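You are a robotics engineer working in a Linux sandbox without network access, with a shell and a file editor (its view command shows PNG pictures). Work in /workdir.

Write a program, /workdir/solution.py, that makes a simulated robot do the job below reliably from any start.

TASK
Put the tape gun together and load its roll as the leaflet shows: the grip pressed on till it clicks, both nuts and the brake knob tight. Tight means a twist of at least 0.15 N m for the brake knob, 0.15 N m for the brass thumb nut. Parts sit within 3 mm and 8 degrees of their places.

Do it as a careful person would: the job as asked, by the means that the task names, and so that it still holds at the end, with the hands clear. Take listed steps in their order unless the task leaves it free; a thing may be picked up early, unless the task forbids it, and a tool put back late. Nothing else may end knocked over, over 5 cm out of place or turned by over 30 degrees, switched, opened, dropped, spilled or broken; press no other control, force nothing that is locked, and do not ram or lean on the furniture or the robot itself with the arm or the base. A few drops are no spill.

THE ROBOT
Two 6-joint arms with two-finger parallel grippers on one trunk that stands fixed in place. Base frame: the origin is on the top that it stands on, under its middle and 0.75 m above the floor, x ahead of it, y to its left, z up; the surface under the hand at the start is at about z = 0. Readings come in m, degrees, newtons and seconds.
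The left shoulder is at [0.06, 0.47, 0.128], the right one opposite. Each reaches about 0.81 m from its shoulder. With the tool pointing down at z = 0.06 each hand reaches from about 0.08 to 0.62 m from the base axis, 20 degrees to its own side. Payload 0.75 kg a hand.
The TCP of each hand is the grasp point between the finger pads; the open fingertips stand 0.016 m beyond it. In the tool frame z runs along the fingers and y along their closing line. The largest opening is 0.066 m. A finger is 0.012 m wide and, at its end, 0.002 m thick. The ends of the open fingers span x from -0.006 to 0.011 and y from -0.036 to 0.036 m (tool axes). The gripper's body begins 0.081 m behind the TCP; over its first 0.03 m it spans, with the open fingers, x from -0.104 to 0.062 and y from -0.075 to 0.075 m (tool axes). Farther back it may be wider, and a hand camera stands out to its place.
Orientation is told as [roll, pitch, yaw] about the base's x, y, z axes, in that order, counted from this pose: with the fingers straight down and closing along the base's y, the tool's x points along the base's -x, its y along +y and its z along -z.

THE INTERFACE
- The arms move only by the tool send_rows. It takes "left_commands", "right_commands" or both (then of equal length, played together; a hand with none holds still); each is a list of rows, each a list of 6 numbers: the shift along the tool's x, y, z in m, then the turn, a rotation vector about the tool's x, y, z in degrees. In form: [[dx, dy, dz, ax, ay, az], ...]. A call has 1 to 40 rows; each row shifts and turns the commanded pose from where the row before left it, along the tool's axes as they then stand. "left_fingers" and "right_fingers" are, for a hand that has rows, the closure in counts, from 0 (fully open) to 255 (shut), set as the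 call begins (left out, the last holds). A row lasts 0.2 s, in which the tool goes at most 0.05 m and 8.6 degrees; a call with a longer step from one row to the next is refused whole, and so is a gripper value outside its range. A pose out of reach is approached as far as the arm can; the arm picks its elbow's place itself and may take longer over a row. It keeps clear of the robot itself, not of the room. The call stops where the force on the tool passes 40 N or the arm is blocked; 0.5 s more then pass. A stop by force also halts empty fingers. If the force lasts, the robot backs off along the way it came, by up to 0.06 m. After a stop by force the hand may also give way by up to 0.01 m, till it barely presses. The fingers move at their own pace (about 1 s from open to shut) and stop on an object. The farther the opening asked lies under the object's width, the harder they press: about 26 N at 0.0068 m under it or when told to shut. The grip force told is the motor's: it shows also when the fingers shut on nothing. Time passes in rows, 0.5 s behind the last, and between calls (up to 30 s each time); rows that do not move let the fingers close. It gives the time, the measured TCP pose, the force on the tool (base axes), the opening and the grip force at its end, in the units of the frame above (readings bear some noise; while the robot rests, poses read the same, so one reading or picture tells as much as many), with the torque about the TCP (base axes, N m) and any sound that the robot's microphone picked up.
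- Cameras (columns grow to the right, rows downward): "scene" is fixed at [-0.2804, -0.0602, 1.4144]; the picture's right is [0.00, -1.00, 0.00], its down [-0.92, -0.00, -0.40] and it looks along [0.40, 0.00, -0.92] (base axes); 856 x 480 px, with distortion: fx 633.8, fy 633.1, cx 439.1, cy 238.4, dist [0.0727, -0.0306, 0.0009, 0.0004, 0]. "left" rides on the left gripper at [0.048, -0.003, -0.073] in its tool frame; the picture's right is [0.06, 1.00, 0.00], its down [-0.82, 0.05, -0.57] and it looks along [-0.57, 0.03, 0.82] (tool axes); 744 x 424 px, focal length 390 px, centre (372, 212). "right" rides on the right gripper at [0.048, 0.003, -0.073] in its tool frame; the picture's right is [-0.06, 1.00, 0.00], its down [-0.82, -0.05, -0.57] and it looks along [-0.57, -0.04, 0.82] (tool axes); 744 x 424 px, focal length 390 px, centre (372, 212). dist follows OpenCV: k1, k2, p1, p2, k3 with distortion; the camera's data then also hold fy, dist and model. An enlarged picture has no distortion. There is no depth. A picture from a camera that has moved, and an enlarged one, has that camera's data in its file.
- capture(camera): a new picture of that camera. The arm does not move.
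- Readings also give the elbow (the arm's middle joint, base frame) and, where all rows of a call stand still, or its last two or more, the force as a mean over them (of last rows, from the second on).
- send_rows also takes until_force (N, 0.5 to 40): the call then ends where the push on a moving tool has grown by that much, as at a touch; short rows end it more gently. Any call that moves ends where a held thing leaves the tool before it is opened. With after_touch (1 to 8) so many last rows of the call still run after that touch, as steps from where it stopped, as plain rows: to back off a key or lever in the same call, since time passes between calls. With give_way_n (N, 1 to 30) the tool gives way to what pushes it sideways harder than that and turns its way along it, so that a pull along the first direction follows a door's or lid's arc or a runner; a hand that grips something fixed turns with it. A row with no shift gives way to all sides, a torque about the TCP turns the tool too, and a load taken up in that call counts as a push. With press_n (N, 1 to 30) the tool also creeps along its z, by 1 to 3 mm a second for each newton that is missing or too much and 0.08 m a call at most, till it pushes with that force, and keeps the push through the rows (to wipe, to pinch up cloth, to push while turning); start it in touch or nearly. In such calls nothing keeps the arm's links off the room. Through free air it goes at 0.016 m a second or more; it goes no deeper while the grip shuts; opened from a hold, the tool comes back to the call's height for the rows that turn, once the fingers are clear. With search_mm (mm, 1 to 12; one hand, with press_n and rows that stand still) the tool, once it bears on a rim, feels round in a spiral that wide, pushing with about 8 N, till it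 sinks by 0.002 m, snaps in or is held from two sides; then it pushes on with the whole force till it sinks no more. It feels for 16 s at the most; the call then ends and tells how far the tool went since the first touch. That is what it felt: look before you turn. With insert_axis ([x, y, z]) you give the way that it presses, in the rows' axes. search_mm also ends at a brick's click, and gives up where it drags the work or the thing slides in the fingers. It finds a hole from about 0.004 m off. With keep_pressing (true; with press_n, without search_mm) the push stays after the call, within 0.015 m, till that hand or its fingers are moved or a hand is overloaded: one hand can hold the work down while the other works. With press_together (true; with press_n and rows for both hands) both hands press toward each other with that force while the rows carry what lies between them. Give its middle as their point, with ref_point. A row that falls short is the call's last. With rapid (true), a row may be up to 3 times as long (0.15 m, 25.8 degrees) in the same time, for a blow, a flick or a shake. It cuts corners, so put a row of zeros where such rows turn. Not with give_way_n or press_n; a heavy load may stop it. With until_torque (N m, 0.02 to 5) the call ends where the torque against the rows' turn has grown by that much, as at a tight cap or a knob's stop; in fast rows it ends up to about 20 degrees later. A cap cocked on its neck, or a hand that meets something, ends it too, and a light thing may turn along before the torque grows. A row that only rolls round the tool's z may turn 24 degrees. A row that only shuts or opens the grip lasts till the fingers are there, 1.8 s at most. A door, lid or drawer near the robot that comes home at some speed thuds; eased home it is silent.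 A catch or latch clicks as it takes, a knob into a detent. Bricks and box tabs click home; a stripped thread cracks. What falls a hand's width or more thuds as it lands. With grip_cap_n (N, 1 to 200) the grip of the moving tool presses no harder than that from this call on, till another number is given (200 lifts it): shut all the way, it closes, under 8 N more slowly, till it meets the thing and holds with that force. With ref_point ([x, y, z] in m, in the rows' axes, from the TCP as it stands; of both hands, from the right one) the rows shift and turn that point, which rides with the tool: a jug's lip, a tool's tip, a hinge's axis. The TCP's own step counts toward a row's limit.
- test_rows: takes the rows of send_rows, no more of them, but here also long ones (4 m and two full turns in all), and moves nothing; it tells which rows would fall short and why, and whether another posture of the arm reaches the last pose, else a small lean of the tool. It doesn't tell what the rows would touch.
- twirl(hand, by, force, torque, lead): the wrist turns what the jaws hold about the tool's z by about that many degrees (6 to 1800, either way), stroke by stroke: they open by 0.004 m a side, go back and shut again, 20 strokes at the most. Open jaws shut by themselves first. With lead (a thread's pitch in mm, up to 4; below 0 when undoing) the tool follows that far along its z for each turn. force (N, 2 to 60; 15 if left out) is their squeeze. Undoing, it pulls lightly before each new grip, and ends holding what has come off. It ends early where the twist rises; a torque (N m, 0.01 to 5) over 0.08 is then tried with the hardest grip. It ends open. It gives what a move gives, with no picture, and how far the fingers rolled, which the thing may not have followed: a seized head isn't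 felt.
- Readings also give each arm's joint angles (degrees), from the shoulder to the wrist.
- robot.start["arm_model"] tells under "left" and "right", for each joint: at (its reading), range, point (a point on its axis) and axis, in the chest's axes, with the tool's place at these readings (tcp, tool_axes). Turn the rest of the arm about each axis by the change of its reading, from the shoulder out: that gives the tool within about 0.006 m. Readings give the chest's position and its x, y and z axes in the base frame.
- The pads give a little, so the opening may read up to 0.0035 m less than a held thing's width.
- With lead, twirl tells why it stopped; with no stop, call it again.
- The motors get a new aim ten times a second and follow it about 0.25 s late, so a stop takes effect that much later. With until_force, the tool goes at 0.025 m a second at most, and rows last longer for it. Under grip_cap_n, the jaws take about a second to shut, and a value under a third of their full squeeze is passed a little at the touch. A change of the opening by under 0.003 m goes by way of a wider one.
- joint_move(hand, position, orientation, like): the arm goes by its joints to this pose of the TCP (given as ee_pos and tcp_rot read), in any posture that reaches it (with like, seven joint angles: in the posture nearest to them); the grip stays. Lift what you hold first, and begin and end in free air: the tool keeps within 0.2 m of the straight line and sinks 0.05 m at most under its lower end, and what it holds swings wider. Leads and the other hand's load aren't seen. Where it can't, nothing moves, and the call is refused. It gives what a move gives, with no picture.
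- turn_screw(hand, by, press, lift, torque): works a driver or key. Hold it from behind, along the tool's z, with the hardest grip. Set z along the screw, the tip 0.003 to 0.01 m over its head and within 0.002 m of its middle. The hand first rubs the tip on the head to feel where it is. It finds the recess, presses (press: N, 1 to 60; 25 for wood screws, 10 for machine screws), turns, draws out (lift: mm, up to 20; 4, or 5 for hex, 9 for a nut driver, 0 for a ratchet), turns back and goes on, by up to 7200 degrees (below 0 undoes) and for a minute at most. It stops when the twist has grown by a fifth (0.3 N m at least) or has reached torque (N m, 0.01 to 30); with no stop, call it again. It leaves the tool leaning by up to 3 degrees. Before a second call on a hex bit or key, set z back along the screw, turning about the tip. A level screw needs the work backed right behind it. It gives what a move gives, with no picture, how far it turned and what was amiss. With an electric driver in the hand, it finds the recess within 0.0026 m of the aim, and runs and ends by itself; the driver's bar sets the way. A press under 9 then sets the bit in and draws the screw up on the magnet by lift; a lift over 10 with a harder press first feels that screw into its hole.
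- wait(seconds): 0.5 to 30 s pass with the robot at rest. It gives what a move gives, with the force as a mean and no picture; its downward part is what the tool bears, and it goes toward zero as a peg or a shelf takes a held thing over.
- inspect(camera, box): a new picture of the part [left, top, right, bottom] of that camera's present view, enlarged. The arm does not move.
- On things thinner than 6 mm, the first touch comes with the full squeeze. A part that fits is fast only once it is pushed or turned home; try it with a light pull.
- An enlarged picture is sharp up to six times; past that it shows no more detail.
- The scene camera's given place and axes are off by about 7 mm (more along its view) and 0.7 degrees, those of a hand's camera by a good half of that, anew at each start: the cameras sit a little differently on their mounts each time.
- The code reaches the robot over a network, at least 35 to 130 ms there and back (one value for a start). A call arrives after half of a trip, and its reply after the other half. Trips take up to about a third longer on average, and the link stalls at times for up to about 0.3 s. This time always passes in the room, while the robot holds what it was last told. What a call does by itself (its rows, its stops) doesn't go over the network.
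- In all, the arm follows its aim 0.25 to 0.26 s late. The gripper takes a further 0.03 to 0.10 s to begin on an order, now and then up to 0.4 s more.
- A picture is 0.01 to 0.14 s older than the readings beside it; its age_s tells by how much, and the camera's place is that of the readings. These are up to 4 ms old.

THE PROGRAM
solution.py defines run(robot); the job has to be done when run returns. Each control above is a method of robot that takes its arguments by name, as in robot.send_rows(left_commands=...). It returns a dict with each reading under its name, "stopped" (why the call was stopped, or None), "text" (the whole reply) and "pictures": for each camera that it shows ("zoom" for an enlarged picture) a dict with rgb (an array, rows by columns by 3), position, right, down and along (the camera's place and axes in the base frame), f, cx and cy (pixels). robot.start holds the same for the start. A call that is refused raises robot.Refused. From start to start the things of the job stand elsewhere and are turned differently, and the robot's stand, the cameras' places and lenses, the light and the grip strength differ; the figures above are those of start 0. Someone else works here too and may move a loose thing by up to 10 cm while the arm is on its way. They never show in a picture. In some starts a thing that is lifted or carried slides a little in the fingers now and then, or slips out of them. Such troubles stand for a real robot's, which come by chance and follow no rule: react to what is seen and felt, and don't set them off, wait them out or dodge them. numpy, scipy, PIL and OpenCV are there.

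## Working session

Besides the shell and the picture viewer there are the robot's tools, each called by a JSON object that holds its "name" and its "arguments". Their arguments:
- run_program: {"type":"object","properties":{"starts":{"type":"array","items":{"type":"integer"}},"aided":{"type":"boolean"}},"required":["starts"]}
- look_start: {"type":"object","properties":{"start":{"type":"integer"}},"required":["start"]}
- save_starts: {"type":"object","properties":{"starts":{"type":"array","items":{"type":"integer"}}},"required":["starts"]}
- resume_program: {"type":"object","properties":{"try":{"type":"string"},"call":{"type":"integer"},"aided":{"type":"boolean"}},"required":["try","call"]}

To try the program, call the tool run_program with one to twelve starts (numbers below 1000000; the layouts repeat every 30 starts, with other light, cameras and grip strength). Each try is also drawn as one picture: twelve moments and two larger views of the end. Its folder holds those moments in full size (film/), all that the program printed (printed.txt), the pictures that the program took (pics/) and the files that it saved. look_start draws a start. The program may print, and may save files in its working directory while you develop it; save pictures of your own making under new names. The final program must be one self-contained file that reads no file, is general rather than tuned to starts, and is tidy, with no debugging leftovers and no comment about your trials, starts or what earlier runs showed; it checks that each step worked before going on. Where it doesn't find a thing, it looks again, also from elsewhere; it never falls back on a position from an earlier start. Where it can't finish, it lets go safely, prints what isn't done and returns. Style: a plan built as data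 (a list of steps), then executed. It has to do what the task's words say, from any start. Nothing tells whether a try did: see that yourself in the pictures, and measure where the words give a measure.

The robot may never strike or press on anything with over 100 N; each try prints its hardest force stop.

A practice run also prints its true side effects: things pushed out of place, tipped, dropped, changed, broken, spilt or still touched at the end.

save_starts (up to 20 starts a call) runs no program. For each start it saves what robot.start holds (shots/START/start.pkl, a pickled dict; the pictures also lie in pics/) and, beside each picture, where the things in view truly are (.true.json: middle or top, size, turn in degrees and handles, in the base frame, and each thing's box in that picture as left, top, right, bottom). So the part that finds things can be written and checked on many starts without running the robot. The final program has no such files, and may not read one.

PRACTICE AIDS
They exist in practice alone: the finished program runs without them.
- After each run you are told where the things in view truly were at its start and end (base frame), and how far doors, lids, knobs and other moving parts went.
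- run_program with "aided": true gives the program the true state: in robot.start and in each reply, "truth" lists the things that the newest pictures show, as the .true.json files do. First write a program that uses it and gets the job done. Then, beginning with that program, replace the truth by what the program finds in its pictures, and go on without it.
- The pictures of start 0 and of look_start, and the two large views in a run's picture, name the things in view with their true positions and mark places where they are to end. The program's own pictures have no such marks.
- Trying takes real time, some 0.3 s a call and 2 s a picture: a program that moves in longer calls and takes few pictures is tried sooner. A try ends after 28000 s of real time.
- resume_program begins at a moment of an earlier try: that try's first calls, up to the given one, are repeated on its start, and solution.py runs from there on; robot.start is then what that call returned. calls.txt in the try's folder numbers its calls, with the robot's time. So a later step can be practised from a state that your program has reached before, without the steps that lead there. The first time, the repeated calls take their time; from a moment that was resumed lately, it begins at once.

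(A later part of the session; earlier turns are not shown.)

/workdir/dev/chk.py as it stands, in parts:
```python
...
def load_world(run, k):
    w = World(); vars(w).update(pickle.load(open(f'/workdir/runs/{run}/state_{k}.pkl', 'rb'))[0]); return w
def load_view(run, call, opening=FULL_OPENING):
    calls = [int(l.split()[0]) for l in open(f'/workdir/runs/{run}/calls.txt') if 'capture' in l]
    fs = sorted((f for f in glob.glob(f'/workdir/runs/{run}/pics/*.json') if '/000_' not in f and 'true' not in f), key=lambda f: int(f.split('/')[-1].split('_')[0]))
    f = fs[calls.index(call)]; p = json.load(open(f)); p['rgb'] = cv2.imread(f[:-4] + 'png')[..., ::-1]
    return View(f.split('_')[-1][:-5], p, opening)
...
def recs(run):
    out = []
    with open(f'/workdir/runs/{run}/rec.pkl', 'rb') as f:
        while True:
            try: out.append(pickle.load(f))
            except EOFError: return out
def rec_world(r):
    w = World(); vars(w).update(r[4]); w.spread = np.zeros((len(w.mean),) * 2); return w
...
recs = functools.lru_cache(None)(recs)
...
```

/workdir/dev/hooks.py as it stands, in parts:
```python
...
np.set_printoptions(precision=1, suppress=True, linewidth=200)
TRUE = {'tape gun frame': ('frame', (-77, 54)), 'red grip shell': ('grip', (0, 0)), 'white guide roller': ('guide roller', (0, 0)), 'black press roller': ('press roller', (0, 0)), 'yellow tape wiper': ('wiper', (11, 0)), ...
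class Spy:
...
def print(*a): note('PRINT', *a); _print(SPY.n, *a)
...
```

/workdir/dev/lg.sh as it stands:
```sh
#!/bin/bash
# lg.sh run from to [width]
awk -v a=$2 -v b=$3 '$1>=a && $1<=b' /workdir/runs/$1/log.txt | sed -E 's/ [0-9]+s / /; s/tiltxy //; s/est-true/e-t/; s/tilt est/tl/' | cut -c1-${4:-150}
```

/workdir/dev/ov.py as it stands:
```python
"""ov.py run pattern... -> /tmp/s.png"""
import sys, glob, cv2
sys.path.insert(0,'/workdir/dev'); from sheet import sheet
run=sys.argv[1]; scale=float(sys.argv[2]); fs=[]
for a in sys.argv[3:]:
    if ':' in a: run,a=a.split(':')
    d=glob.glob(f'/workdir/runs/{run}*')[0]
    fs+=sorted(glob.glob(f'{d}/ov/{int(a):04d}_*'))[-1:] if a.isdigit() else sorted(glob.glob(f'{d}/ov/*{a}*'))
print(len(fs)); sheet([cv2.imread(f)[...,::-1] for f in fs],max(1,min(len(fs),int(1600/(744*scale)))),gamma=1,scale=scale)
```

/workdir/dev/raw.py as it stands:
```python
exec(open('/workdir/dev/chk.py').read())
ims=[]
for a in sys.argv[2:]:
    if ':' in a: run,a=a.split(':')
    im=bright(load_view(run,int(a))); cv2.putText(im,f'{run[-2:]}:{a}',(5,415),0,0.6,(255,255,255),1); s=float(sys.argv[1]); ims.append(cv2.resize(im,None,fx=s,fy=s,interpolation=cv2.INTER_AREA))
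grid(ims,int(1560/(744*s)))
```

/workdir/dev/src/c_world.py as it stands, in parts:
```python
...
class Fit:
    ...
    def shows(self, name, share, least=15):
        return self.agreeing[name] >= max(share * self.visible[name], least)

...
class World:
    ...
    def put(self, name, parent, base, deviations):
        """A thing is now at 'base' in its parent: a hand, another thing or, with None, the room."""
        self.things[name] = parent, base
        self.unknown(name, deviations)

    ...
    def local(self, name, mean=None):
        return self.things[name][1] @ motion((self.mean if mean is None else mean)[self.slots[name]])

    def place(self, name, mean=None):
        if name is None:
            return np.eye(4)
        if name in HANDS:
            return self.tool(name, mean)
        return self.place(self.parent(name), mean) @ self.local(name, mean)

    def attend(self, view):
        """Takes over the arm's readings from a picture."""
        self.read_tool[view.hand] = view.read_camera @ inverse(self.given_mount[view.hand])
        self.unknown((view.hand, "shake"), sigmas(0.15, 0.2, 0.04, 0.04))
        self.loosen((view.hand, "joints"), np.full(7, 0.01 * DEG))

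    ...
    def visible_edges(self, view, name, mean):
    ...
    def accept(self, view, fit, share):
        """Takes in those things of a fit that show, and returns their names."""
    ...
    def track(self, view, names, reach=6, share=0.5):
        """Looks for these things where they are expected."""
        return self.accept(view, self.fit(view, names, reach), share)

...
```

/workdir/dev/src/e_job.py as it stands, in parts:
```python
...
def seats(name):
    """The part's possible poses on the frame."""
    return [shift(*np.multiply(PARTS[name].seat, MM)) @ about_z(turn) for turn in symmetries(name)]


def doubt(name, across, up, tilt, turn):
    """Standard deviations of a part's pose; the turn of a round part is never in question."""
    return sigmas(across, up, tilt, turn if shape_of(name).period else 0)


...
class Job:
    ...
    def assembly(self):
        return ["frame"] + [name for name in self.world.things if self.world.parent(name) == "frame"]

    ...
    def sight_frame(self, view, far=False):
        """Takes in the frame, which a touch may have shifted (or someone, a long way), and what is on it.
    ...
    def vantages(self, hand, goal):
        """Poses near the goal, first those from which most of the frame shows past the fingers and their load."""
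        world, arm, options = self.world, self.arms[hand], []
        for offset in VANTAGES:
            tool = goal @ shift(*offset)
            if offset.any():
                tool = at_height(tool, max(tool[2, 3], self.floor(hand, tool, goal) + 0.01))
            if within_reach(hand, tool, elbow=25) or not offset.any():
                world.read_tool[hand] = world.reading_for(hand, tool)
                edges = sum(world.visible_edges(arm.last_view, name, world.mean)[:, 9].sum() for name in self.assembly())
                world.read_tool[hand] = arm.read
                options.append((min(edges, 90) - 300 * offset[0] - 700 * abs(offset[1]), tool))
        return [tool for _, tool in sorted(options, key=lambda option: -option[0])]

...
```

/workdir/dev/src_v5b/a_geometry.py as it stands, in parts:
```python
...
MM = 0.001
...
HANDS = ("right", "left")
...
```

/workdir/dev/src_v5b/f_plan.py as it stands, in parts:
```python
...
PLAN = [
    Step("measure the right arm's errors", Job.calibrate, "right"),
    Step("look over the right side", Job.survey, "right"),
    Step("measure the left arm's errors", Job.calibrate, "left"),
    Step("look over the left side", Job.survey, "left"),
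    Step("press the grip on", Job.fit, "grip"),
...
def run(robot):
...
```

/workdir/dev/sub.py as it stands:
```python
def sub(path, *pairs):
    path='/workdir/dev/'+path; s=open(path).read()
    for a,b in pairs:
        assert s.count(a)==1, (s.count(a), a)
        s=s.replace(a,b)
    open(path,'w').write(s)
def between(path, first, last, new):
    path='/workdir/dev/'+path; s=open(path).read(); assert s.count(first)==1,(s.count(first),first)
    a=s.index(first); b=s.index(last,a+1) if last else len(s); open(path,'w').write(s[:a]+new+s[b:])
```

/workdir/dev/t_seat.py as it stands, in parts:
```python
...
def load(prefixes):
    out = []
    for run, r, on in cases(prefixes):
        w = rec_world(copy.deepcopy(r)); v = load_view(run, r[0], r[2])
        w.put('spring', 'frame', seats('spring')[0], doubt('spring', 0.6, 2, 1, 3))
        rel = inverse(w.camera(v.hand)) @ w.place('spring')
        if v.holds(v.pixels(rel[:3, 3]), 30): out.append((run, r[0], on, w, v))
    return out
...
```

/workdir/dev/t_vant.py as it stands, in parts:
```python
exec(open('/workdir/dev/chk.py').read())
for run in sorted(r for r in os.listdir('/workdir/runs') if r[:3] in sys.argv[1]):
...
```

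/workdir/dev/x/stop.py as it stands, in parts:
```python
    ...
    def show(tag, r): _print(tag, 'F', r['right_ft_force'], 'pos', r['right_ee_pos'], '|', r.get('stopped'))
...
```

```bash
cd /workdir; python3 - <<'E'
exec(open('/workdir/dev/sub.py').read())
sub('src/e_job.py', ('options.append((min(edges, 90) - 300 * offset[0] - 700 * abs(offset[1]), tool))', 'options.append((min(edges, 90) - 100 * (edges < 25) - offset[0] * 300 - abs(offset[1]) * 700, tool))'))
E
dev/lg.sh 031_start70 757 866 170 | grep -v "frame in\|in frame" | cut -c1-140
```

```text
757 travel left [246.8 347.7 72.9] yaw -15 floor 121 miss [1.2 0. -1.4]
758 discover left disc True 1.00/74 [241.9 353.9 7.8] e-t [-4.1 -1.1 -0.2] tl 0.1 true 0 yaw -96.0
759 approach miss [-0.9 -0. 0.2] turn [-0.1 0.1 -0.] push 1.2 aside [0.4 0.] w 66.1 F [0.2 -0.4 2.1]
760 track left fits 1 disc 1.00/70, left 1.00/79
760 disc in None [242. 354.1 7.9] [-0. -0.1] yaw -15.0 e-t [-4. -0.9 -0.1] tl 0.1 true 0 yaw -96.0
761 fingers 36.0 -> 36.1 0.2
762 approach miss [-0.5 -0.2 0.] turn [-0.1 0.1 -0.] push 0.8 aside [0.2 -0.4] w 36.1 F [0.4 1.1 1.]
764 sink miss [-0.3 -0.2 -3.2] turn [-0.1 0. 0.] push 1.0 aside [0.3 -0.9] w 36.1 F [1.2 0.2 2.5]
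765 track left fits 1 disc 0.98/60
765 disc in None [241.9 354. 8.] [0. -0.1] yaw -15.0 e-t [-4.1 -1. -0.] tl 0.1 true 0 yaw -96.0
767 settle miss [0.6 0.2 0.5] turn [-0.1 0. 0.] push -0.2 aside [0.5 -0.1] w 36.1 F [0.8 -0.7 0.6]
768 fingers 0.0 -> 22.4 33.4
769 lift 25 z 67.5 push -9.6
770 track left fits 1 disc 0.97/54
770 disc in left [2.2 0. 20.] [0.6 0.] yaw -0.0 e-t [-3.7 -0.2 1.3] tl 1.5 true 1 yaw -96.0
771 lift 58 z 140.0 push -9.3
772 travel left [299.9 73.6 146.] yaw -11 floor 125 miss [0.7 -3.4 6.7]
773 track left fits 1 disc 0.96/54
773 disc in left [2.2 0. 19.9] [0.8 0.2] yaw -0.0 e-t [-4.3 -0.6 1.4] tl 0.7 true 1 yaw -92.0
773 track left fits 2 ~frame 1.00/9, grip 0.78/62
774 approach miss [-1.3 2.3 -4.3] turn [0.4 0.4 0.1] push -2.4 aside [-0.6 -1.1] w 22.4 F [-0.8 -0.4 1.4]
775 track left fits 1 disc 0.96/54
775 disc in left [2.2 0. 19.9] [0.8 0.2] yaw -0.0 e-t [-5.2 -1.2 1.] tl 0.5 true 0 yaw -92.0
775 track left fits 2 ~frame 1.00/8, grip 0.83/63
776 approach miss [0.9 0.3 0.6] turn [0.2 -0.3 -0.1] push -3.1 aside [0.3 -0.8] w 22.4 F [0.6 -0.9 0.8]
781 settle miss [0.3 -0.1 1.1] turn [-0.2 -0.3 -0.1] push -11.7 aside [1.5 -1.] w 22.4 F [-1.3 0.1 -0.8]
784 sink miss [-0.4 0.8 -36.2] turn [0.4 0.1 -0.] push -4.6 aside [0.6 1.] w 22.4 F [2.4 -4. 11.2]
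786 track left fits 1 disc 0.95/53
786 disc in left [2.2 0. 19.9] [0.7 0.2] yaw -0.0 e-t [-4.8 -0.8 2.] tl 0.8 true 1 yaw -92.0
786 track left fits 12 ~frame 1.00/10, grip 0.77/57
787 approach miss [-1.8 1.1 -5.2] turn [0.3 0.2 0.2] push -9.3 aside [0.2 -1.] w 22.4 F [0.4 -0.4 1.4]
794 settle miss [-0.2 -0.3 0.4] turn [0.1 0.4 0.1] push -11.9 aside [0.6 -0.5] w 22.4 F [0.5 -2. 0.1]
798 sink miss [-0.3 0.9 -36.5] turn [0.5 0.4 0.2] push -2.3 aside [0.5 0.2] w 22.4 F [0. -0.4 8.2]
800 track left fits 1 disc 0.97/54
800 disc in left [2.2 0. 19.9] [0.7 0.2] yaw -0.0 e-t [-4.9 -0.7 1.9] tl 0.5 true 1 yaw -92.0
800 track left fits 2 ~frame 1.00/9, grip 0.77/56
804 settle miss [0.2 0.3 -1.5] turn [0.3 0.2 0.2] push -4.4 aside [0. -0.1] w 22.4 F [-0.3 0.2 0.4]
807 sink miss [0.4 0.2 -36.7] turn [0.4 0.3 0.2] push 0.6 aside [1. 0.2] w 22.4 F [-0.9 1.6 7.3]
809 track left fits 1 disc 0.97/54
809 disc in left [2.2 0. 19.9] [0.7 0.2] yaw -0.0 e-t [-4.3 -1. 2.6] tl 0.7 true 1 yaw -91.0
809 track left fits 2 ~frame 1.00/9, grip 0.82/58
810 approach miss [0.9 1.2 -2.7] turn [0. 0.1 0.2] push -8.7 aside [2.1 -0.8] w 22.4 F [0.3 -0.3 0.3]
816 settle miss [0.2 -0.1 -0.7] turn [-0.1 0. 0.] push -9.3 aside [0.1 -1.6] w 22.4 F [-1.3 1.5 -0.6]
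819 sink miss [-0.6 0.7 -36.7] turn [0.3 0.2 0.] push -3.6 aside [-0.8 -0.4] w 22.4 F [1.4 -0.5 8.3]
821 track left fits 1 disc 0.96/54
821 disc in left [2.2 0. 19.9] [0.7 0.2] yaw -0.0 e-t [-4.8 -0.6 2.4] tl 0.7 true 1 yaw -91.0
821 track left fits 12 ~frame 1.00/9, grip 0.75/56
822 approach miss [-1.8 1. -3.8] turn [0.1 0.1 -0.2] push -9.7 aside [-1.2 -1.6] w 22.4 F [1.8 -2.6 0.9]
830 settle miss [-0.6 0.2 -0.3] turn [0.1 0.3 -0.2] push -12.0 aside [-0.2 -1.] w 22.4 F [2. -2.9 0.1]
833 sink miss [-0.6 -0.2 -36.9] turn [0.6 0.5 -0.2] push -5.6 aside [-1.6 -1.5] w 22.4 F [2.7 -0.8 10.]
835 track left fits 1 disc 0.95/53
835 disc in left [2.2 0. 19.9] [0.7 0.2] yaw -0.0 e-t [-4.9 -0.9 2.3] tl 0.4 true 1 yaw -91.0
835 track left fits 2 ~frame 1.00/9, grip 0.78/59
836 approach miss [0.2 1.1 -5.] turn [0.4 0.3 -0.1] push -10.8 aside [1. -2.1] w 22.4 F [0.4 -1.1 -0.6]
844 settle miss [-0.6 0.3 1.3] turn [-0.1 0.1 -0.1] push -6.0 aside [0.2 -2.6] w 22.4 F [-1.6 2.5 0.]
846 sink miss [-0.9 0.7 -36.8] turn [0. 0.2 0.] push -1.1 aside [-1.1 -1.4] w 22.4 F [1.4 -1.6 12.3]
848 track left fits 1 disc 0.97/54
848 disc in left [2.2 0. 19.9] [0.7 0.2] yaw -0.0 e-t [-4.1 -1.2 2.5] tl 0.8 true 1 yaw -91.0
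848 track left fits 2 ~frame 1.00/9, grip 0.82/58
849 approach miss [1.3 -0.5 -3.2] turn [0.2 -0.2 0.] push -7.0 aside [2.4 -4.5] w 22.4 F [-1.8 3.1 -1.1]
853 settle miss [-0.4 0. 2.] turn [-0.1 0. -0.2] push -6.4 aside [-0.2 -1.9] w 22.4 F [0.9 0.9 2.1]
854 sink miss [-0.4 0.2 -37.3] turn [0. -0. -0.2] push -3.4 aside [-0.5 -1.7] w 22.4 F [1.2 -0.6 9.1]
856 track left fits 1 disc 0.94/52
856 disc in left [2.2 0. 19.8] [0.7 0.1] yaw -0.0 e-t [-4.9 -1.2 3.4] tl 1.0 true 1 yaw -90.0
856 track left fits 2 ~frame 1.00/8, grip 0.83/58
859 settle miss [0.5 -0. 1.6] turn [-0.5 -0.2 -0.2] push -15.7 aside [0.3 -2.4] w 22.4 F [0.5 0.2 -1.4]
862 sink miss [0.2 0.9 -37.3] turn [0.5 0.1 -0.2] push -7.1 aside [0.6 -0.1] w 22.4 F [2.2 -4.6 7.2]
863 PRINT put the retaining disc on: the disc does not go onto its post
```

```bash
cd /workdir; dev/lg.sh 031_start70 750 1092 170 | grep "frame in\|disc in\|grip in\|roll in\|PRINT\|LOWERED" | cut -c1-110 | awk '{print}' | head -70; python3 dev/ov.py 031_start70 1 773 786 1077 866
```

```text
750 LOWERED roll height 0.4
756 frame in None [297.5 74.2 -0.] [0. -0.] yaw -86.4 e-t [-4. -2.4 -0.] tl 0.1 true 0 yaw -86.0
756 roll in frame [0.2 -0. 11.9] [-0.3 0.] yaw -105.0 e-t [-4.5 -1. 0.9] tl 0.3 true 0 yaw -108.0
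760 disc in None [242. 354.1 7.9] [-0. -0.1] yaw -15.0 e-t [-4. -0.9 -0.1] tl 0.1 true 0 yaw -96.0
765 disc in None [241.9 354. 8.] [0. -0.1] yaw -15.0 e-t [-4.1 -1. -0.] tl 0.1 true 0 yaw -96.0
770 disc in left [2.2 0. 20.] [0.6 0.] yaw -0.0 e-t [-3.7 -0.2 1.3] tl 1.5 true 1 yaw -96.0
773 disc in left [2.2 0. 19.9] [0.8 0.2] yaw -0.0 e-t [-4.3 -0.6 1.4] tl 0.7 true 1 yaw -92.0
773 frame in None [297.4 73.7 -0.] [0. -0.] yaw -86.4 e-t [-4.1 -2.8 -0.] tl 0.1 true 0 yaw -86.0
773 roll in frame [0.1 -0. 12.] [-0.3 0.] yaw -105.0 e-t [-4.6 -1.4 0.9] tl 0.3 true 0 yaw -108.0
775 disc in left [2.2 0. 19.9] [0.8 0.2] yaw -0.0 e-t [-5.2 -1.2 1.] tl 0.5 true 0 yaw -92.0
775 frame in None [297.5 73.2 -0.] [0. -0.] yaw -86.4 e-t [-4. -3.3 -0.] tl 0.1 true 0 yaw -86.0
775 roll in frame [0.1 -0. 12.] [-0.3 0.] yaw -105.0 e-t [-4.5 -1.9 1.] tl 0.3 true 0 yaw -108.0
786 disc in left [2.2 0. 19.9] [0.7 0.2] yaw -0.0 e-t [-4.8 -0.8 2.] tl 0.8 true 1 yaw -92.0
786 frame in None [297.3 72.7 -0.] [0. -0.] yaw -86.2 e-t [-4.2 -3.9 -0.] tl 0.1 true 0 yaw -86.0
786 roll in frame [0.1 -0. 12.] [-0.3 0.] yaw -105.0 e-t [-4.7 -2.5 1.] tl 0.3 true 0 yaw -108.0
800 disc in left [2.2 0. 19.9] [0.7 0.2] yaw -0.0 e-t [-4.9 -0.7 1.9] tl 0.5 true 1 yaw -92.0
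800 frame in None [297.3 72.4 -0.] [0. -0.] yaw -86.2 e-t [-4.2 -4.2 -0.] tl 0.1 true 0 yaw -86.0
800 roll in frame [0.1 -0. 12.1] [-0.3 0.] yaw -105.0 e-t [-4.7 -2.8 1.1] tl 0.3 true 0 yaw -108.0
809 disc in left [2.2 0. 19.9] [0.7 0.2] yaw -0.0 e-t [-4.3 -1. 2.6] tl 0.7 true 1 yaw -91.0
809 frame in None [297.4 72. -0.] [0. -0.] yaw -86.1 e-t [-4.1 -4.6 -0.] tl 0.1 true 0 yaw -86.0
809 roll in frame [0.1 -0. 12.1] [-0.3 0.] yaw -105.0 e-t [-4.6 -3.2 1.1] tl 0.3 true 0 yaw -108.0
821 disc in left [2.2 0. 19.9] [0.7 0.2] yaw -0.0 e-t [-4.8 -0.6 2.4] tl 0.7 true 1 yaw -91.0
821 frame in None [297.6 71.8 -0.] [0. -0.] yaw -86.2 e-t [-3.9 -4.7 -0.] tl 0.1 true 0 yaw -86.0
821 roll in frame [0.1 -0. 12.1] [-0.3 0.] yaw -105.0 e-t [-4.4 -3.3 1.1] tl 0.3 true 0 yaw -108.0
835 disc in left [2.2 0. 19.9] [0.7 0.2] yaw -0.0 e-t [-4.9 -0.9 2.3] tl 0.4 true 1 yaw -91.0
835 frame in None [297.6 71.6 -0.] [0. -0.] yaw -86.2 e-t [-3.9 -5. -0.] tl 0.1 true 0 yaw -86.0
835 roll in frame [0.1 -0. 12.1] [-0.3 0.] yaw -105.0 e-t [-4.4 -3.5 1.1] tl 0.3 true 0 yaw -108.0
848 disc in left [2.2 0. 19.9] [0.7 0.2] yaw -0.0 e-t [-4.1 -1.2 2.5] tl 0.8 true 1 yaw -91.0
848 frame in None [297.8 71.2 -0.] [0. -0.] yaw -86.1 e-t [-3.7 -5.4 -0.] tl 0.1 true 0 yaw -86.0
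848 roll in frame [0.1 -0. 12.1] [-0.3 0.] yaw -105.0 e-t [-4.2 -3.9 1.1] tl 0.3 true 0 yaw -108.0
856 disc in left [2.2 0. 19.8] [0.7 0.1] yaw -0.0 e-t [-4.9 -1.2 3.4] tl 1.0 true 1 yaw -90.0
856 frame in None [297.8 71.7 -0.] [0. -0.] yaw -86.2 e-t [-3.7 -4.9 -0.] tl 0.1 true 0 yaw -86.0
856 roll in frame [0.1 -0. 12.1] [-0.3 0.] yaw -105.0 e-t [-4.2 -3.5 1.1] tl 0.3 true 0 yaw -108.0
863 PRINT put the retaining disc on: the disc does not go onto its post
870 frame in None [298. 74.3 -0.] [0. -0.] yaw -86.6 e-t [-3.5 -2.3 -0.] tl 0.1 true 0 yaw -86.0
870 roll in frame [0.2 -0.1 11.7] [-0.1 0.1] yaw -105.0 e-t [-4.1 -0.9 0.7] tl 0.2 true 0 yaw -108.0
885 disc in None [169.4 -70.6 2.5] [0. 0.1] yaw -11.6 e-t [-4.6 -1.6 2.5] tl 0.2 true 0 yaw -90.0
890 disc in None [169.4 -70.5 2.5] [0. 0.2] yaw -11.6 e-t [-4.6 -1.5 2.5] tl 0.2 true 0 yaw -90.0
901 disc in left [3.2 0.2 22.] [-0.3 -0.3] yaw 0.1 e-t [-4.6 -0.9 4.4] tl 1.9 true 2 yaw -90.0
904 disc in left [3.2 0.1 22.] [-0.3 -0.2] yaw 0.1 e-t [-3.9 -0.5 4.8] tl 2.7 true 3 yaw -90.0
904 frame in None [298.1 72. -0.] [0. -0.] yaw -86.2 e-t [-3.4 -4.6 -0.] tl 0.1 true 0 yaw -86.0
904 roll in frame [0.2 -0.1 11.8] [-0.1 0.1] yaw -105.0 e-t [-4. -3.3 0.7] tl 0.2 true 0 yaw -108.0
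906 disc in left [3.2 0.1 21.9] [-0.2 -0.3] yaw 0.1 e-t [-4.5 -1.1 2.3] tl 0.1 true 0 yaw -90.0
906 frame in None [298.3 71.5 -0.] [0. -0.] yaw -86.2 e-t [-3.2 -5.1 -0.] tl 0.1 true 0 yaw -86.0
906 roll in frame [0.2 -0.1 11.8] [-0.1 0.1] yaw -105.0 e-t [-3.8 -3.8 0.7] tl 0.2 true 0 yaw -108.0
917 disc in left [3.2 0.1 21.9] [-0.3 -0.2] yaw 0.1 e-t [-4.3 -0.9 2.9] tl 0.4 true 1 yaw -90.0
917 frame in None [298.3 71.5 -0.] [0. -0.] yaw -86.2 e-t [-3.2 -5.1 -0.] tl 0.1 true 0 yaw -86.0
917 roll in frame [0.2 -0.1 11.8] [-0.1 0.1] yaw -105.0 e-t [-3.8 -3.7 0.7] tl 0.2 true 0 yaw -108.0
926 disc in left [3.2 0.1 21.9] [-0.3 -0.1] yaw 0.1 e-t [-4.7 -1.1 2.7] tl 0.5 true 1 yaw -89.0
926 frame in None [298.1 70.9 -0.] [0. -0.] yaw -86.1 e-t [-3.4 -5.7 -0.] tl 0.1 true 0 yaw -86.0
926 roll in frame [0.2 -0.1 11.8] [-0.1 0.1] yaw -105.0 e-t [-4. -4.3 0.7] tl 0.2 true 0 yaw -108.0
938 disc in left [3.2 0. 21.9] [-0.3 -0.1] yaw 0.1 e-t [-4.2 -1.1 2.7] tl 0.5 true 1 yaw -89.0
938 frame in None [298.3 71.2 -0.] [0. -0.] yaw -86.3 e-t [-3.2 -5.4 -0.] tl 0.1 true 0 yaw -86.0
938 roll in frame [0.2 -0.1 11.8] [-0.1 0.1] yaw -105.0 e-t [-3.8 -4.1 0.7] tl 0.2 true 0 yaw -108.0
949 disc in left [3.3 0. 22.] [-0.8 -0.1] yaw 0.1 e-t [-4.1 -1.2 3.8] tl 1.0 true 1 yaw -88.0
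949 frame in None [298.2 70.9 -0.] [0. -0.] yaw -86.2 e-t [-3.3 -5.6 -0.] tl 0.1 true 0 yaw -86.0
949 roll in frame [0.2 -0.1 11.8] [-0.1 0.1] yaw -105.0 e-t [-3.9 -4.3 0.7] tl 0.2 true 0 yaw -108.0
961 disc in left [3.3 0. 21.9] [-0.9 -0.1] yaw 0.1 e-t [-4.1 -0.5 3.] tl 0.3 true 1 yaw -88.0
961 frame in None [298.3 70.6 -0.] [0. -0.] yaw -86.2 e-t [-3.2 -5.9 -0.] tl 0.1 true 0 yaw -86.0
961 roll in frame [0.2 -0.1 11.8] [-0.1 0.1] yaw -105.0 e-t [-3.7 -4.6 0.7] tl 0.2 true 0 yaw -108.0
974 disc in left [3.4 0.1 21.9] [-1.3 -0.1] yaw 0.1 e-t [-4.7 -0.4 3.8] tl 1.0 true 1 yaw -88.0
974 frame in None [298.4 70.9 -0.] [0. -0.] yaw -86.2 e-t [-3.1 -5.7 -0.] tl 0.1 true 0 yaw -86.0
974 roll in frame [0.2 -0.1 11.8] [-0.1 0.1] yaw -105.0 e-t [-3.7 -4.3 0.7] tl 0.2 true 0 yaw -108.0
985 disc in left [3.4 0. 21.9] [-1.5 -0.1] yaw 0.1 e-t [-3.8 -1. 3.5] tl 1.2 true 1 yaw -87.0
985 frame in None [298.1 73.9 -0.] [0. -0.] yaw -86.2 e-t [-3.4 -2.7 -0.] tl 0.1 true 0 yaw -86.0
985 roll in frame [0.2 -0.1 11.8] [-0.1 0.1] yaw -105.0 e-t [-4. -1.3 0.7] tl 0.2 true 0 yaw -108.0
997 PRINT put the retaining disc on: the disc does not go onto its post
1004 frame in None [298.1 74.4 -0.] [0. -0.] yaw -86.6 e-t [-3.4 -2.2 -0.] tl 0.1 true 0 yaw -86.0
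1004 roll in frame [0.3 -0. 11.6] [-0.1 0.1] yaw -105.0 e-t [-3.8 -0.9 0.6] tl 0.1 true 0 yaw -108.0
1019 disc in None [169.8 -70.7 3.1] [0. 0.2] yaw -11.6 e-t [-4.2 -1.7 3.1] tl 0.2 true 0 yaw -87.0
2
```

View /tmp/s.png

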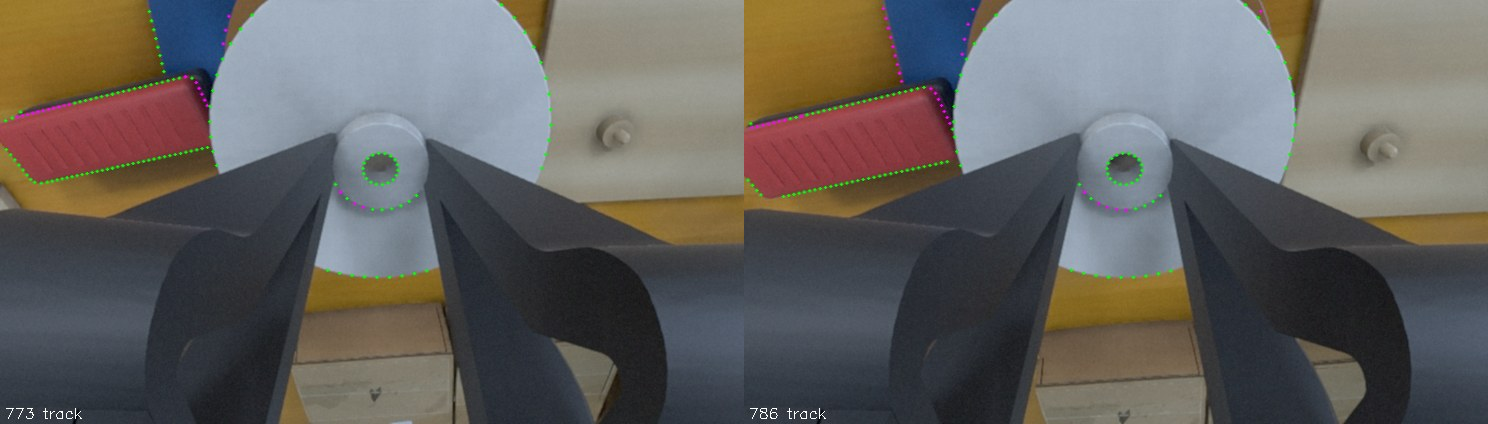

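```bash
cd /workdir; cat > dev/t_replay.py <<'E'
"""t_replay.py prefixes step: replays the looks at the frame while a part is carried; prints the axle's error against the well-seen estimate after"""
exec(open('/workdir/dev/chk.py').read())
from multiprocessing import Pool
K = int(sys.argv[2]); name = PLAN[K].subject
def one(run):
    try: w = load_world(run, K); n0 = pickle.load(open(f'/workdir/runs/{run}/state_{K}.pkl', 'rb'))[3]; n1 = pickle.load(open(f'/workdir/runs/{run}/state_{K+1}.pkl', 'rb'))[3]
    except Exception: return ''
    j = Job.__new__(Job); j.world = w; out = []; seen = set()
    T = lambda r: [t for t in r[5] if t['name'] == 'tape gun frame']
    for r in recs(run):
        th = r[4]['things']
        if n0 < r[0] <= n1 and r[0] not in seen and name in th and th[name][0] in HANDS and name not in r[3] and r[3]:
            seen.add(r[0]); old = rec_world(copy.deepcopy(r)); w.put(name, th[name][0], old.local(name), doubt(name, .3, .3, .3, .3))
            v = load_view(run, r[0], r[2]); w.attend(v)
            ref = (load_world(run, K).place('frame') @ seats(name)[0])[:2, 3]
            j.sight_frame(v)
            out.append((((old.place('frame') @ seats(name)[0])[:2, 3] - ref) / MM, ((w.place('frame') @ seats(name)[0])[:2, 3] - ref) / MM))
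            if len(out) == 9: break
    return run[-2:] + ' old ' + ' '.join('%.1f,%.1f' % tuple(a) for a, b in out) + '\n   new ' + ' '.join('%.1f,%.1f' % tuple(b) for a, b in out)
with Pool(2) as P: print('\n'.join(filter(None, P.map(one, [r for r in sorted(os.listdir('/workdir/runs')) if r[:3] in sys.argv[1]]))))
E
python3 - <<'E'
exec(open('/workdir/dev/sub.py').read())
between('src/c_world.py', '    def accept(self, view, fit, share):', '    def track(self', '''    def accept(self, view, fit, share):
        """Takes in a fit, without those things that disagree with it. Returns the names of all that show."""
        while True:
            shown = [name for name in fit.visible if fit.shows(name, share)]
            kept = [name for name in fit.visible if name in shown or fit.shows(name, 0.8, 5)]
            if not shown:
                return shown
            if len(kept) == len(fit.visible):
                self.mean, self.spread = fit.mean, fit.spread
                return shown
            fit = self.fit(view, kept, 3, fit.mean)

''')
E
python3 dev/t_replay.py 031 16; python3 dev/t_replay.py 031 15
```

```text
66 old -0.0,0.2 -0.0,-0.1
   new -0.3,0.1 -0.2,0.1
68 old -0.1,0.1 0.5,-0.7 0.4,-0.5 0.5,-0.8
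   new -0.1,-0.0 0.5,-0.5 0.4,-0.8 0.5,-1.1
69 old -0.1,0.2 -0.2,0.1
   new 0.1,0.2 -0.0,0.1
70 old -0.0,-0.4 0.1,-0.9 -0.2,-1.5 -0.2,-1.8 -0.1,-2.2 0.1,-2.3 0.1,-2.6 0.3,-3.0 0.3,-2.5
   new -0.0,-0.0 0.1,-0.2 -0.3,-0.1 -0.3,0.2 -0.2,0.1 -0.1,-0.0 -0.3,0.0 -0.1,-0.1 -0.2,-0.3
71 old -0.3,-0.1 -0.2,-0.5
   new -0.3,-0.1 -0.2,-0.6
73 old 0.0,-0.8 0.2,-1.5 -0.2,-1.0
   new 0.3,-0.3 0.5,-0.2 0.1,-0.4
74 old -0.1,-1.4 -0.4,-1.7 -0.1,-1.8 0.2,-2.5 0.3,-2.8 0.4,-3.0 0.4,-3.3 0.5,-3.3 0.4,-0.7
   new -0.1,-0.1 -0.2,0.2 -0.3,-0.1 -0.2,-0.5 -0.1,-0.4 0.2,-0.5 -0.0,-0.8 0.0,-1.0 0.1,-0.8
75 old 0.1,0.2 -0.1,0.1
   new 0.1,0.2 -0.1,0.2
76 old -0.2,-0.4 0.2,-1.4 -0.1,-0.7
   new -0.0,-0.3 0.4,-0.6 -0.0,-0.2
77 old -0.4,0.1 -0.1,-0.4 -0.6,0.6
   new -0.4,0.6 -0.2,0.3 -0.5,0.6
66 old 0.5,-0.5 0.9,-0.8
   new 0.5,-0.4 0.9,-0.6
68 old 0.3,-0.4 0.3,-0.2
   new 0.2,-0.3 0.2,-0.1
69 old 0.1,-0.2 0.2,-0.4
   new -0.0,-0.1 0.3,-0.3
70 old 0.5,-0.3 0.5,-0.3
   new 0.5,-0.3 0.5,-0.2
71 old 0.3,-0.1 0.4,0.0
   new 0.4,-0.1 0.4,0.1
73 old 0.1,-0.2 0.3,-0.5
   new 0.0,-0.1 0.2,-0.3
74 old 0.3,-0.3 0.5,-0.5
   new 0.5,-0.0 0.7,-0.2
75 old 0.0,-0.2 0.0,-0.2
   new 0.0,-0.1 0.1,-0.2
76 old 0.2,-0.5 0.3,-0.7
   new 0.1,-0.4 0.3,-0.5
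77 old 1.0,-0.6 1.1,-0.9
   new 0.8,-0.6 1.1,-0.7
```

```bash
cd /workdir; python3 - <<'E'
exec(open('/workdir/dev/sub.py').read())
sub('src/e_job.py', ('''                edges = sum(world.visible_edges(arm.last_view, name, world.mean)[:, 9].sum() for name in self.assembly())
''', '''                edges = sum(world.visible_edges(arm.last_view, name, world.mean)[:, 9].sum() / (1 + (name == "grip"))
                            for name in self.assembly())
'''))
E
n=$(grep "STEP 10" runs/031_start75/log.txt | cut -d' ' -f1); dev/lg.sh 031_start75 $n 560 150 | grep -v "fingers 37\|track left" | cut -c1-135 | awk 'NR<8 || /./' | tail -n +1 | head -150
```

```text
380 track right fits 2 frame 1.00/17, grip 0.91/51, guide roller 1.00/15, side bar 0.90/27, first nut 0.92/66
380 frame in None [352.4 54.7 0.] [-0. 0.] yaw -90.2 e-t [7. 0.7 0.] tl 0.0 true 0 yaw -91.0
380 first nut in frame [74.8 -71.9 68.9] [-0.3 -0.3] yaw -0.2 e-t [8.3 1.1 -0.1] tl 0.5 true 0 yaw -167.0
380 STEP 10 tighten the first nut
381 travel right [356.9 -126.3 86.] yaw -90 floor 120 miss [-0. 0.4 3.4]
382 track right fits 2 ~frame 1.00/1, grip 1.00/58
382 frame in None [352.3 54.8 0.] [-0. 0.] yaw -90.5 e-t [7. 0.8 0.] tl 0.0 true 0 yaw -91.0
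382 first nut in frame [74.8 -71.9 68.9] [-0.3 -0.3] yaw -0.2 e-t [7.8 1.7 -0.1] tl 0.5 true 0 yaw -167.0
383 fingers 10.0 -> 10.3 0.0
384 approach miss [-1.5 1.4 -1.7] turn [0.2 -0.3 0.1] push -3.2 aside [-1.5 2.2] w 10.3 F [0.9 0.1 1.1]
389 sink miss [0.2 -0.6 -1.8] turn [-0.5 0.3 0.] push 0.1 aside [-0.5 1.] w 10.3 F [-0.9 -1.6 7.6]
391 HOLD miss [-0.1 -0.7 -1.8] turn [-0.7 0.2 0.1] push 12.2 aside [-4.8 -2.5] w 10.3 F [-2.4 -6.1 18.4]
392 travel left [279.8 -19.3 133.2] yaw -20 floor 107 miss [3.1 -0.9 3.1]
393 frame in None [353.4 54.8 0.] [-0. 0.] yaw -90.0 e-t [9.4 -0.2 0.] tl 0.0 true 0 yaw -90.0
393 first nut in frame [75.1 -71.9 68.5] [-0.7 -0.8] yaw -0.2 e-t [9.4 -0.3 -0.5] tl 1.1 true 0 yaw -167.0
395 approach miss [2. 0.1 4.6] turn [-0.1 0. 0.1] push -7.6 aside [5.2 -0.4] w 36.7 F [1.1 -3.3 1.3]
399 sink miss [-0.9 -0.7 -0.2] turn [-0.1 0.2 0.2] push -5.9 aside [0.4 -1.7] w 36.7 F [-2.2 5.3 -2.]
401 frame in None [353.1 55.2 0.] [-0. 0.] yaw -89.9 e-t [9.1 0.2 0.] tl 0.0 true 0 yaw -90.0
401 first nut in frame [75.2 -71.9 68.7] [-0.9 -0.9] yaw -0.2 e-t [9.3 0. -0.3] tl 1.3 true 0 yaw -167.0
402 roll -88 of -88 wrist -135 twist -0.01 F [1.1 -2. 1.5] w 36.7
402 settle miss [-0.7 -0.2 0.3] turn [-0.3 0.1 0.] push -6.3 aside [0.7 -1.5] w 36.7 F [1.1 -2. 1.5]
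403 fingers 0.0 -> 22.7 33.1
404 roll 285 of 285 wrist 150 twist 0.07 F [1.1 -4.2 9.5] w 22.7
406 frame in None [352. 56. 0.] [-0. 0.] yaw -89.7 e-t [8. 1. 0.] tl 0.0 true 0 yaw -90.0
406 first nut in frame [74.9 -71.8 68.2] [0.2 -1.1] yaw 74.8 e-t [8.6 0.8 0.2] tl 1.1 true 0 yaw -89.0
407 roll -285 of -285 wrist -135 twist -0.01 F [-1.3 0.8 0.4] w 37.5
407 settle miss [-0.5 0.4 1.5] turn [-0.5 0. 0.] push -7.9 aside [1.4 -1.5] w 37.5 F [-1.3 0.8 0.4]
408 fingers 0.0 -> 22.7 32.7
409 roll 285 of 285 wrist 150 twist 0.00 F [-4. 4.4 -1.1] w 22.7
411 frame in None [352. 56.5 0.] [-0. 0.] yaw -89.7 e-t [8. 1.5 0.] tl 0.0 true 0 yaw -90.0
411 first nut in frame [74.8 -72. 67.2] [0.6 -0.4] yaw 149.8 e-t [8.4 1.3 0.2] tl 0.7 true 0 yaw -14.0
412 roll -285 of -285 wrist -135 twist -0.01 F [0.8 -0.5 1.2] w 36.7
416 settle miss [0.5 -0.3 1.] turn [-0.6 -0.3 0.1] push -22.7 aside [1.5 -3.1] w 36.7 F [2.6 -6.1 0.2]
417 fingers 0.0 -> 22.4 33.1
418 roll 285 of 285 wrist 150 twist 0.08 F [-0.6 4.5 -10.9] w 22.4
419 ! send_rows stopped in row 1 (right hand): the force on the tool passed its limit at 40 N (the readings are from after the stop); t
420 frame in None [353.2 58.2 0.] [-0. 0.] yaw -90.5 e-t [7.9 1.2 0.] tl 0.0 true 0 yaw -91.0
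420 first nut in frame [74.9 -72.2 66.5] [0.2 0.3] yaw -135.2 e-t [8.4 0.9 0.5] tl 0.3 true 0 yaw 66.0
421 roll -285 of -285 wrist -135 twist -0.01 F [-0.6 0.8 -0.8] w 37.5
426 settle miss [0.3 -0.3 0.4] turn [-0.1 -0.2 0.] push -8.8 aside [0.2 -1.] w 37.5 F [-0.5 1.1 -1.7]
427 fingers 0.0 -> 22.7 33.1
428 roll 285 of 285 wrist 150 twist 0.06 F [1. -3.4 0.1] w 22.7
430 frame in None [353.5 58.1 0.] [-0. 0.] yaw -91.2 e-t [8.2 1.1 0.] tl 0.0 true 0 yaw -91.0
430 first nut in frame [75.1 -72. 65.6] [-0.4 0.2] yaw -60.1 e-t [8. 0.5 -0.4] tl 0.4 true 0 yaw 141.0
431 roll -285 of -285 wrist -135 twist -0.01 F [2.1 -5.1 1.3] w 36.7
431 settle miss [-0.5 0.7 -1.3] turn [0.2 0.1 0.] push -7.9 aside [-0.2 -0.5] w 36.7 F [2.1 -5.1 1.3]
432 fingers 0.0 -> 22.1 33.5
433 roll 285 of 285 wrist 150 twist 0.04 F [-1.2 3.5 -0.3] w 22.1
435 frame in None [353.8 56.7 0.] [-0. 0.] yaw -92.7 e-t [7.9 0.7 0.] tl 0.0 true 0 yaw -93.0
435 first nut in frame [75.1 -71.9 65.] [-0.4 -0.3] yaw 14.9 e-t [8.4 1.2 0.] tl 0.5 true 0 yaw -144.0
436 roll -285 of -285 wrist -135 twist 0.01 F [-0.9 3.4 -1.1] w 37.3
438 settle miss [0.9 0.5 1.] turn [0. -0.1 -0.2] push -8.6 aside [0.6 0.1] w 37.3 F [2.6 -3.6 0.1]
439 fingers 0.0 -> 22.7 32.6
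440 roll 285 of 285 wrist 150 twist 0.02 F [-2.3 4.8 -0.6] w 22.7
442 frame in None [352.6 58.4 0.] [-0. 0.] yaw -92.8 e-t [8.7 0.3 0.] tl 0.0 true 0 yaw -93.0
442 first nut in frame [75.2 -71.8 60.8] [0.3 -0.1] yaw 89.7 e-t [9.1 -0.1 -3.2] tl 0.3 true 0 yaw -68.0
443 roll -285 of -285 wrist -135 twist 0.00 F [1.1 -2.3 0.] w 36.7
445 settle miss [0.7 -0.1 -0.3] turn [0. 0. -0.3] push -5.9 aside [0.3 -0.6] w 36.7 F [-1.2 0.9 -1.6]
446 fingers 0.0 -> 22.1 33.2
447 roll 285 of 285 wrist 150 twist 0.02 F [0.8 0.3 0.6] w 22.1
450 roll -285 of -285 wrist -135 twist 0.00 F [0.1 -0.7 0.1] w 37.3
456 settle miss [0.4 -0.6 0.3] turn [0.1 -0.2 -0.2] push 5.3 aside [-0.6 0.3] w 37.0 F [0.1 -2.1 3.8]
457 fingers 0.0 -> 22.7 33.3
458 ! send_rows stopped in row 6 (left hand): the torque grew by the amount asked; the commanded pose is now the measured one []
459 roll 40 of 285 wrist -95 twist -0.08 F [-1.6 5.2 -0.1] w 22.7
461 HOLD miss [2.2 8. 25.5] turn [1.1 -3.2 -1.9] push 7.1 aside [-3.1 -1.9] w 10.3 F [0. -0.1 2.7]
464 roll 55 of 55 wrist -40 twist -0.02 F [1.4 -2.1 4.8] w 37.0
464 settle miss [0.4 -0.5 0.] turn [-0. 0. -0.] push 5.5 aside [-0.6 0.5] w 37.0 F [1.4 -2.1 4.8]
465 fingers 0.0 -> 22.7 32.6
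466 roll 3 of 3 wrist -37 twist 0.04 F [-0.3 0.8 4.1] w 22.7
467 roll 3 of 3 wrist -34 twist 0.07 F [-1.3 1.4 4.] w 22.7
468 roll 3 of 3 wrist -31 twist 0.02 F [-0.3 1.2 4.8] w 22.7
469 roll 3 of 3 wrist -28 twist 0.03 F [0.2 1.6 4.6] w 22.7
470 roll 3 of 3 wrist -25 twist 0.07 F [0. 0.6 5.1] w 22.7
471 roll 3 of 3 wrist -22 twist 0.07 F [0.9 0.4 4.9] w 22.7
472 roll 3 of 3 wrist -19 twist 0.05 F [1.4 -1.4 6.4] w 22.7
473 roll 3 of 3 wrist -16 twist 0.02 F [0.8 -1.8 9.4] w 22.7
474 roll 3 of 3 wrist -13 twist 0.02 F [0.6 -2.3 6.4] w 22.7
475 roll 3 of 3 wrist -10 twist 0.02 F [-0.8 0.8 4.6] w 22.7
476 roll 3 of 3 wrist -7 twist 0.04 F [-3.5 5.3 2.7] w 22.7
477 roll 3 of 3 wrist -4 twist 0.02 F [-1.8 0.2 5.2] w 22.7
478 roll 3 of 3 wrist -1 twist 0.07 F [-1.9 5.2 2.9] w 22.7
479 roll 3 of 3 wrist 2 twist 0.07 F [-2. 4. 2.7] w 22.7
479 SNUG first nut net 0.03 friction 0.04
482 roll -137 of -137 wrist -135 twist -0.01 F [0. 0.7 2.] w 36.7
482 settle miss [0.4 -0.4 0.] turn [-0.1 0.1 0.] push 5.4 aside [-0.5 0.8] w 36.7 F [0. 0.7 2.]
483 fingers 0.0 -> 22.4 32.9
484 ! send_rows stopped in row 3 (left hand): the torque grew by the amount asked; the commanded pose is now the measured one []
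485 roll 7 of 285 wrist -128 twist -0.02 F [0.6 -1.1 4.] w 22.4
487 HOLD miss [2.7 9.2 29.] turn [1.1 -3.7 -1.4] push 19.5 aside [-8.2 -6.5] w 10.0 F [-0.1 -3.4 17.1]
490 roll 88 of 88 wrist -40 twist 0.08 F [-1.1 -1.9 6.9] w 37.3
496 settle miss [-0. 0.5 2.7] turn [-0.2 -0.1 0.3] push -4.6 aside [-1.9 -0.5] w 37.3 F [0.6 0.1 -1.9]
497 fingers 0.0 -> 25.9 33.1
498 roll 3 of 3 wrist -37 twist -0.26 F [1.1 -5.7 0.9] w 24.8
498 SNUG first nut net 0.00 friction 0.04
501 roll -98 of -98 wrist -135 twist -0.10 F [0.6 0.5 -0.5] w 36.7
504 settle miss [-0.6 0.1 1.2] turn [-0. 0. -0.2] push -13.4 aside [0. -1.] w 36.5 F [1.9 -3.8 -0.4]
505 fingers 0.0 -> 0.0 26.0
505 PRINT tighten the first nut: the first nut was missed by the fingers
507 fingers 12.0 -> 11.9 0.0
508 lift 40 z 125.0 push -18.7
509 fingers 66.0 -> 65.9 0.1
512 fingers 22.0 -> 21.3 0.1
513 lift 40 z 65.3 push -12.1
514 fingers 66.0 -> 65.9 0.0
516 travel left [220. 360. 240.] yaw -0 floor 100 miss [1.8 -0.4 1.8]
517 lift 50 z 130.9 push -10.4
519 travel right [241.4 8.1 172.5] yaw 0 floor 122 miss [-0.3 0.9 4.7]
520 find FAILED
520 find FAILED
521 travel right [218.8 42.5 226.] yaw -35 floor 101 miss [-2.8 -2.1 25.6]
522 track right fits 83 frame 0.97/112, grip 1.00/91, press roller 0.88/30, wiper 0.94/69, side bar 0.74/72, first nut 0.93/68
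522 frame in None [330.1 35.3 0.] [-0. 0.] yaw -101.4 e-t [9.3 1.2 0.] tl 0.0 true 0 yaw -102.0
522 first nut in frame [75.3 -71.8 61.7] [0.1 -0.3] yaw 72.5 e-t [9.8 0.8 -1.3] tl 0.3 true 0 yaw -63.0
523 travel right [299.2 -143.1 86.] yaw -101 floor 123 miss [1.3 -1.7 1.3]
524 track right fits 2 ~frame 1.00/4, grip 1.00/59
524 frame in None [329.4 36. 0.] [-0. 0.] yaw -101.7 e-t [8.6 1.9 0.] tl 0.0 true 0 yaw -102.0
524 first nut in frame [75.3 -71.8 61.8] [0.1 -0.3] yaw 72.5 e-t [8.8 1.9 -1.2] tl 0.3 true 0 yaw -63.0
525 fingers 10.0 -> 9.2 0.0
526 approach miss [-0.1 -0.2 -1.7] turn [0.1 0.1 -0.2] push -0.7 aside [1.7 -1.4] w 9.2 F [0.8 0.4 2.2]
531 sink miss [-1.8 -0.6 -1.6] turn [-0.2 0.3 0.1] push 2.5 aside [-1.8 -0.5] w 9.2 F [-0.3 -3.2 8.2]
533 HOLD miss [-1.9 -0.7 -1.4] turn [-0.4 0.5 0.2] push 10.7 aside [-4.8 -3.7] w 9.2 F [-0.9 -5.1 21.7]
534 travel left [243.8 -23.1 126.1] yaw -20 floor 100 miss [-1.1 -3.8 9.3]
535 frame in None [329.9 35.3 0.] [-0. 0.] yaw -101.4 e-t [10.2 -0.9 0.] tl 0.0 true 0 yaw -101.0
535 first nut in frame [75. -72.1 63.] [-0.2 -0.7] yaw 72.5 e-t [9.4 -0. -0.] tl 0.7 true 0 yaw -63.0
537 approach miss [0.3 0.3 -2.4] turn [0.3 0.1 0.2] push -7.1 aside [-1. -2.4] w 37.0 F [1.4 -2.6 1.5]
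541 sink miss [0.7 0.2 -3.7] turn [-0.1 -0. 0.2] push -2.9 aside [1.7 -0.5] w 37.0 F [0.8 -1.8 0.2]
543 frame in None [330. 35.5 0.] [-0. 0.] yaw -101.2 e-t [10.3 -0.8 0.] tl 0.0 true 0 yaw -101.0
543 first nut in frame [75. -72.1 63.] [-0.4 -0.9] yaw 72.5 e-t [9.7 -0. 0.] tl 1.0 true 0 yaw -63.0
544 roll -84 of -84 wrist -135 twist -0.02 F [-1.3 5. -0.5] w 37.0
544 settle miss [0.7 0. -0.9] turn [-0.3 0. 0.] push -5.7 aside [1.4 -0.8] w 37.0 F [-1.3 5. -0.5]
545 fingers 0.0 -> 22.7 33.1
546 ! send_rows stopped in row 7 (left hand): the torque grew by the amount asked; the commanded pose is now the measured one []
547 roll 49 of 285 wrist -86 twist -0.04 F [-2. 4.3 -3.6] w 22.4
549 HOLD miss [-0.2 -2.1 -1.6] turn [-0.8 0.7 0.9] push 16.2 aside [-6.2 -6.4] w 9.2 F [-0.1 -2. 13.9]
551 frame in None [329.6 36.2 0.] [-0. 0.] yaw -101.0 e-t [8.9 -0.1 0.] tl 0.0 true 0 yaw -101.0
551 first nut in frame [75.1 -72. 62.8] [-0.6 -0.6] yaw 23.2 e-t [9.6 0.2 -0.2] tl 0.9 true 0 yaw -115.0
552 roll 46 of 46 wrist -40 twist 0.04 F [1.3 -3.9 1.1] w 37.5
552 settle miss [0.4 0.4 0.7] turn [-0.3 -0. 0.] push -7.5 aside [1.3 -0.6] w 37.5 F [1.3 -3.9 1.1]
553 fingers 0.0 -> 22.7 32.6
554 roll 3 of 3 wrist -37 twist 0.10 F [1. 1.3 -0.5] w 22.7
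555 roll 3 of 3 wrist -34 twist 0.09 F [-0.3 -1. 0.1] w 22.4
556 roll 3 of 3 wrist -31 twist 0.13 F [1.5 -4.8 0.6] w 22.4
557 roll 3 of 3 wrist -28 twist 0.16 F [1.5 -1.3 -0.1] w 22.4
558 roll 3 of 3 wrist -25 twist 0.11 F [0.7 -1.1 0.3] w 22.1
559 roll 3 of 3 wrist -22 twist 0.28 F [-1.2 4.2 -0.4] w 22.1
559 SNUG first nut net 0.23 friction 0.05
```

```bash
cd /workdir; grep -n "^41[89] \|^420 " runs/031_start75/calls.txt | cut -c1-420; grep "^419" runs/031_start75/log.txt; ls runs/031_start75 runs/031_start75/film; python3 dev/raw.py 0.7 031_start75:393 411 420 442 463 489
```

```text
418:418 632.2 s send_rows
419:419 633.9 s send_rows
420:420 634.2 s capture
419 634s ! send_rows stopped in row 1 (right hand): the force on the tool passed its limit at 40 N (the readings are from after the stop); the commanded pose is now the measured one []
419 634s fingers 37.0 -> 37.5 0.0
runs/031_start75:
calls.txt
film
film.png
log.txt
ov
pics
printed.txt
rec.pkl
solution.py
state_0.pkl
state_1.pkl
state_10.pkl
state_11.pkl
state_12.pkl
state_13.pkl
state_14.pkl
state_15.pkl
state_16.pkl
state_17.pkl
state_18.pkl
state_19.pkl
state_2.pkl
state_20.pkl
state_21.pkl
state_3.pkl
state_4.pkl
state_5.pkl
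state_6.pkl
state_7.pkl
state_8.pkl
state_9.pkl

runs/031_start75/film:
00_0s.png
01_78s.png
02_134s.png
03_211s.png
04_329s.png
05_502s.png
06_767s.png
07_946s.png
08_1165s.png
09_1434s.png
10_1763s.png
11_2089s.png
```

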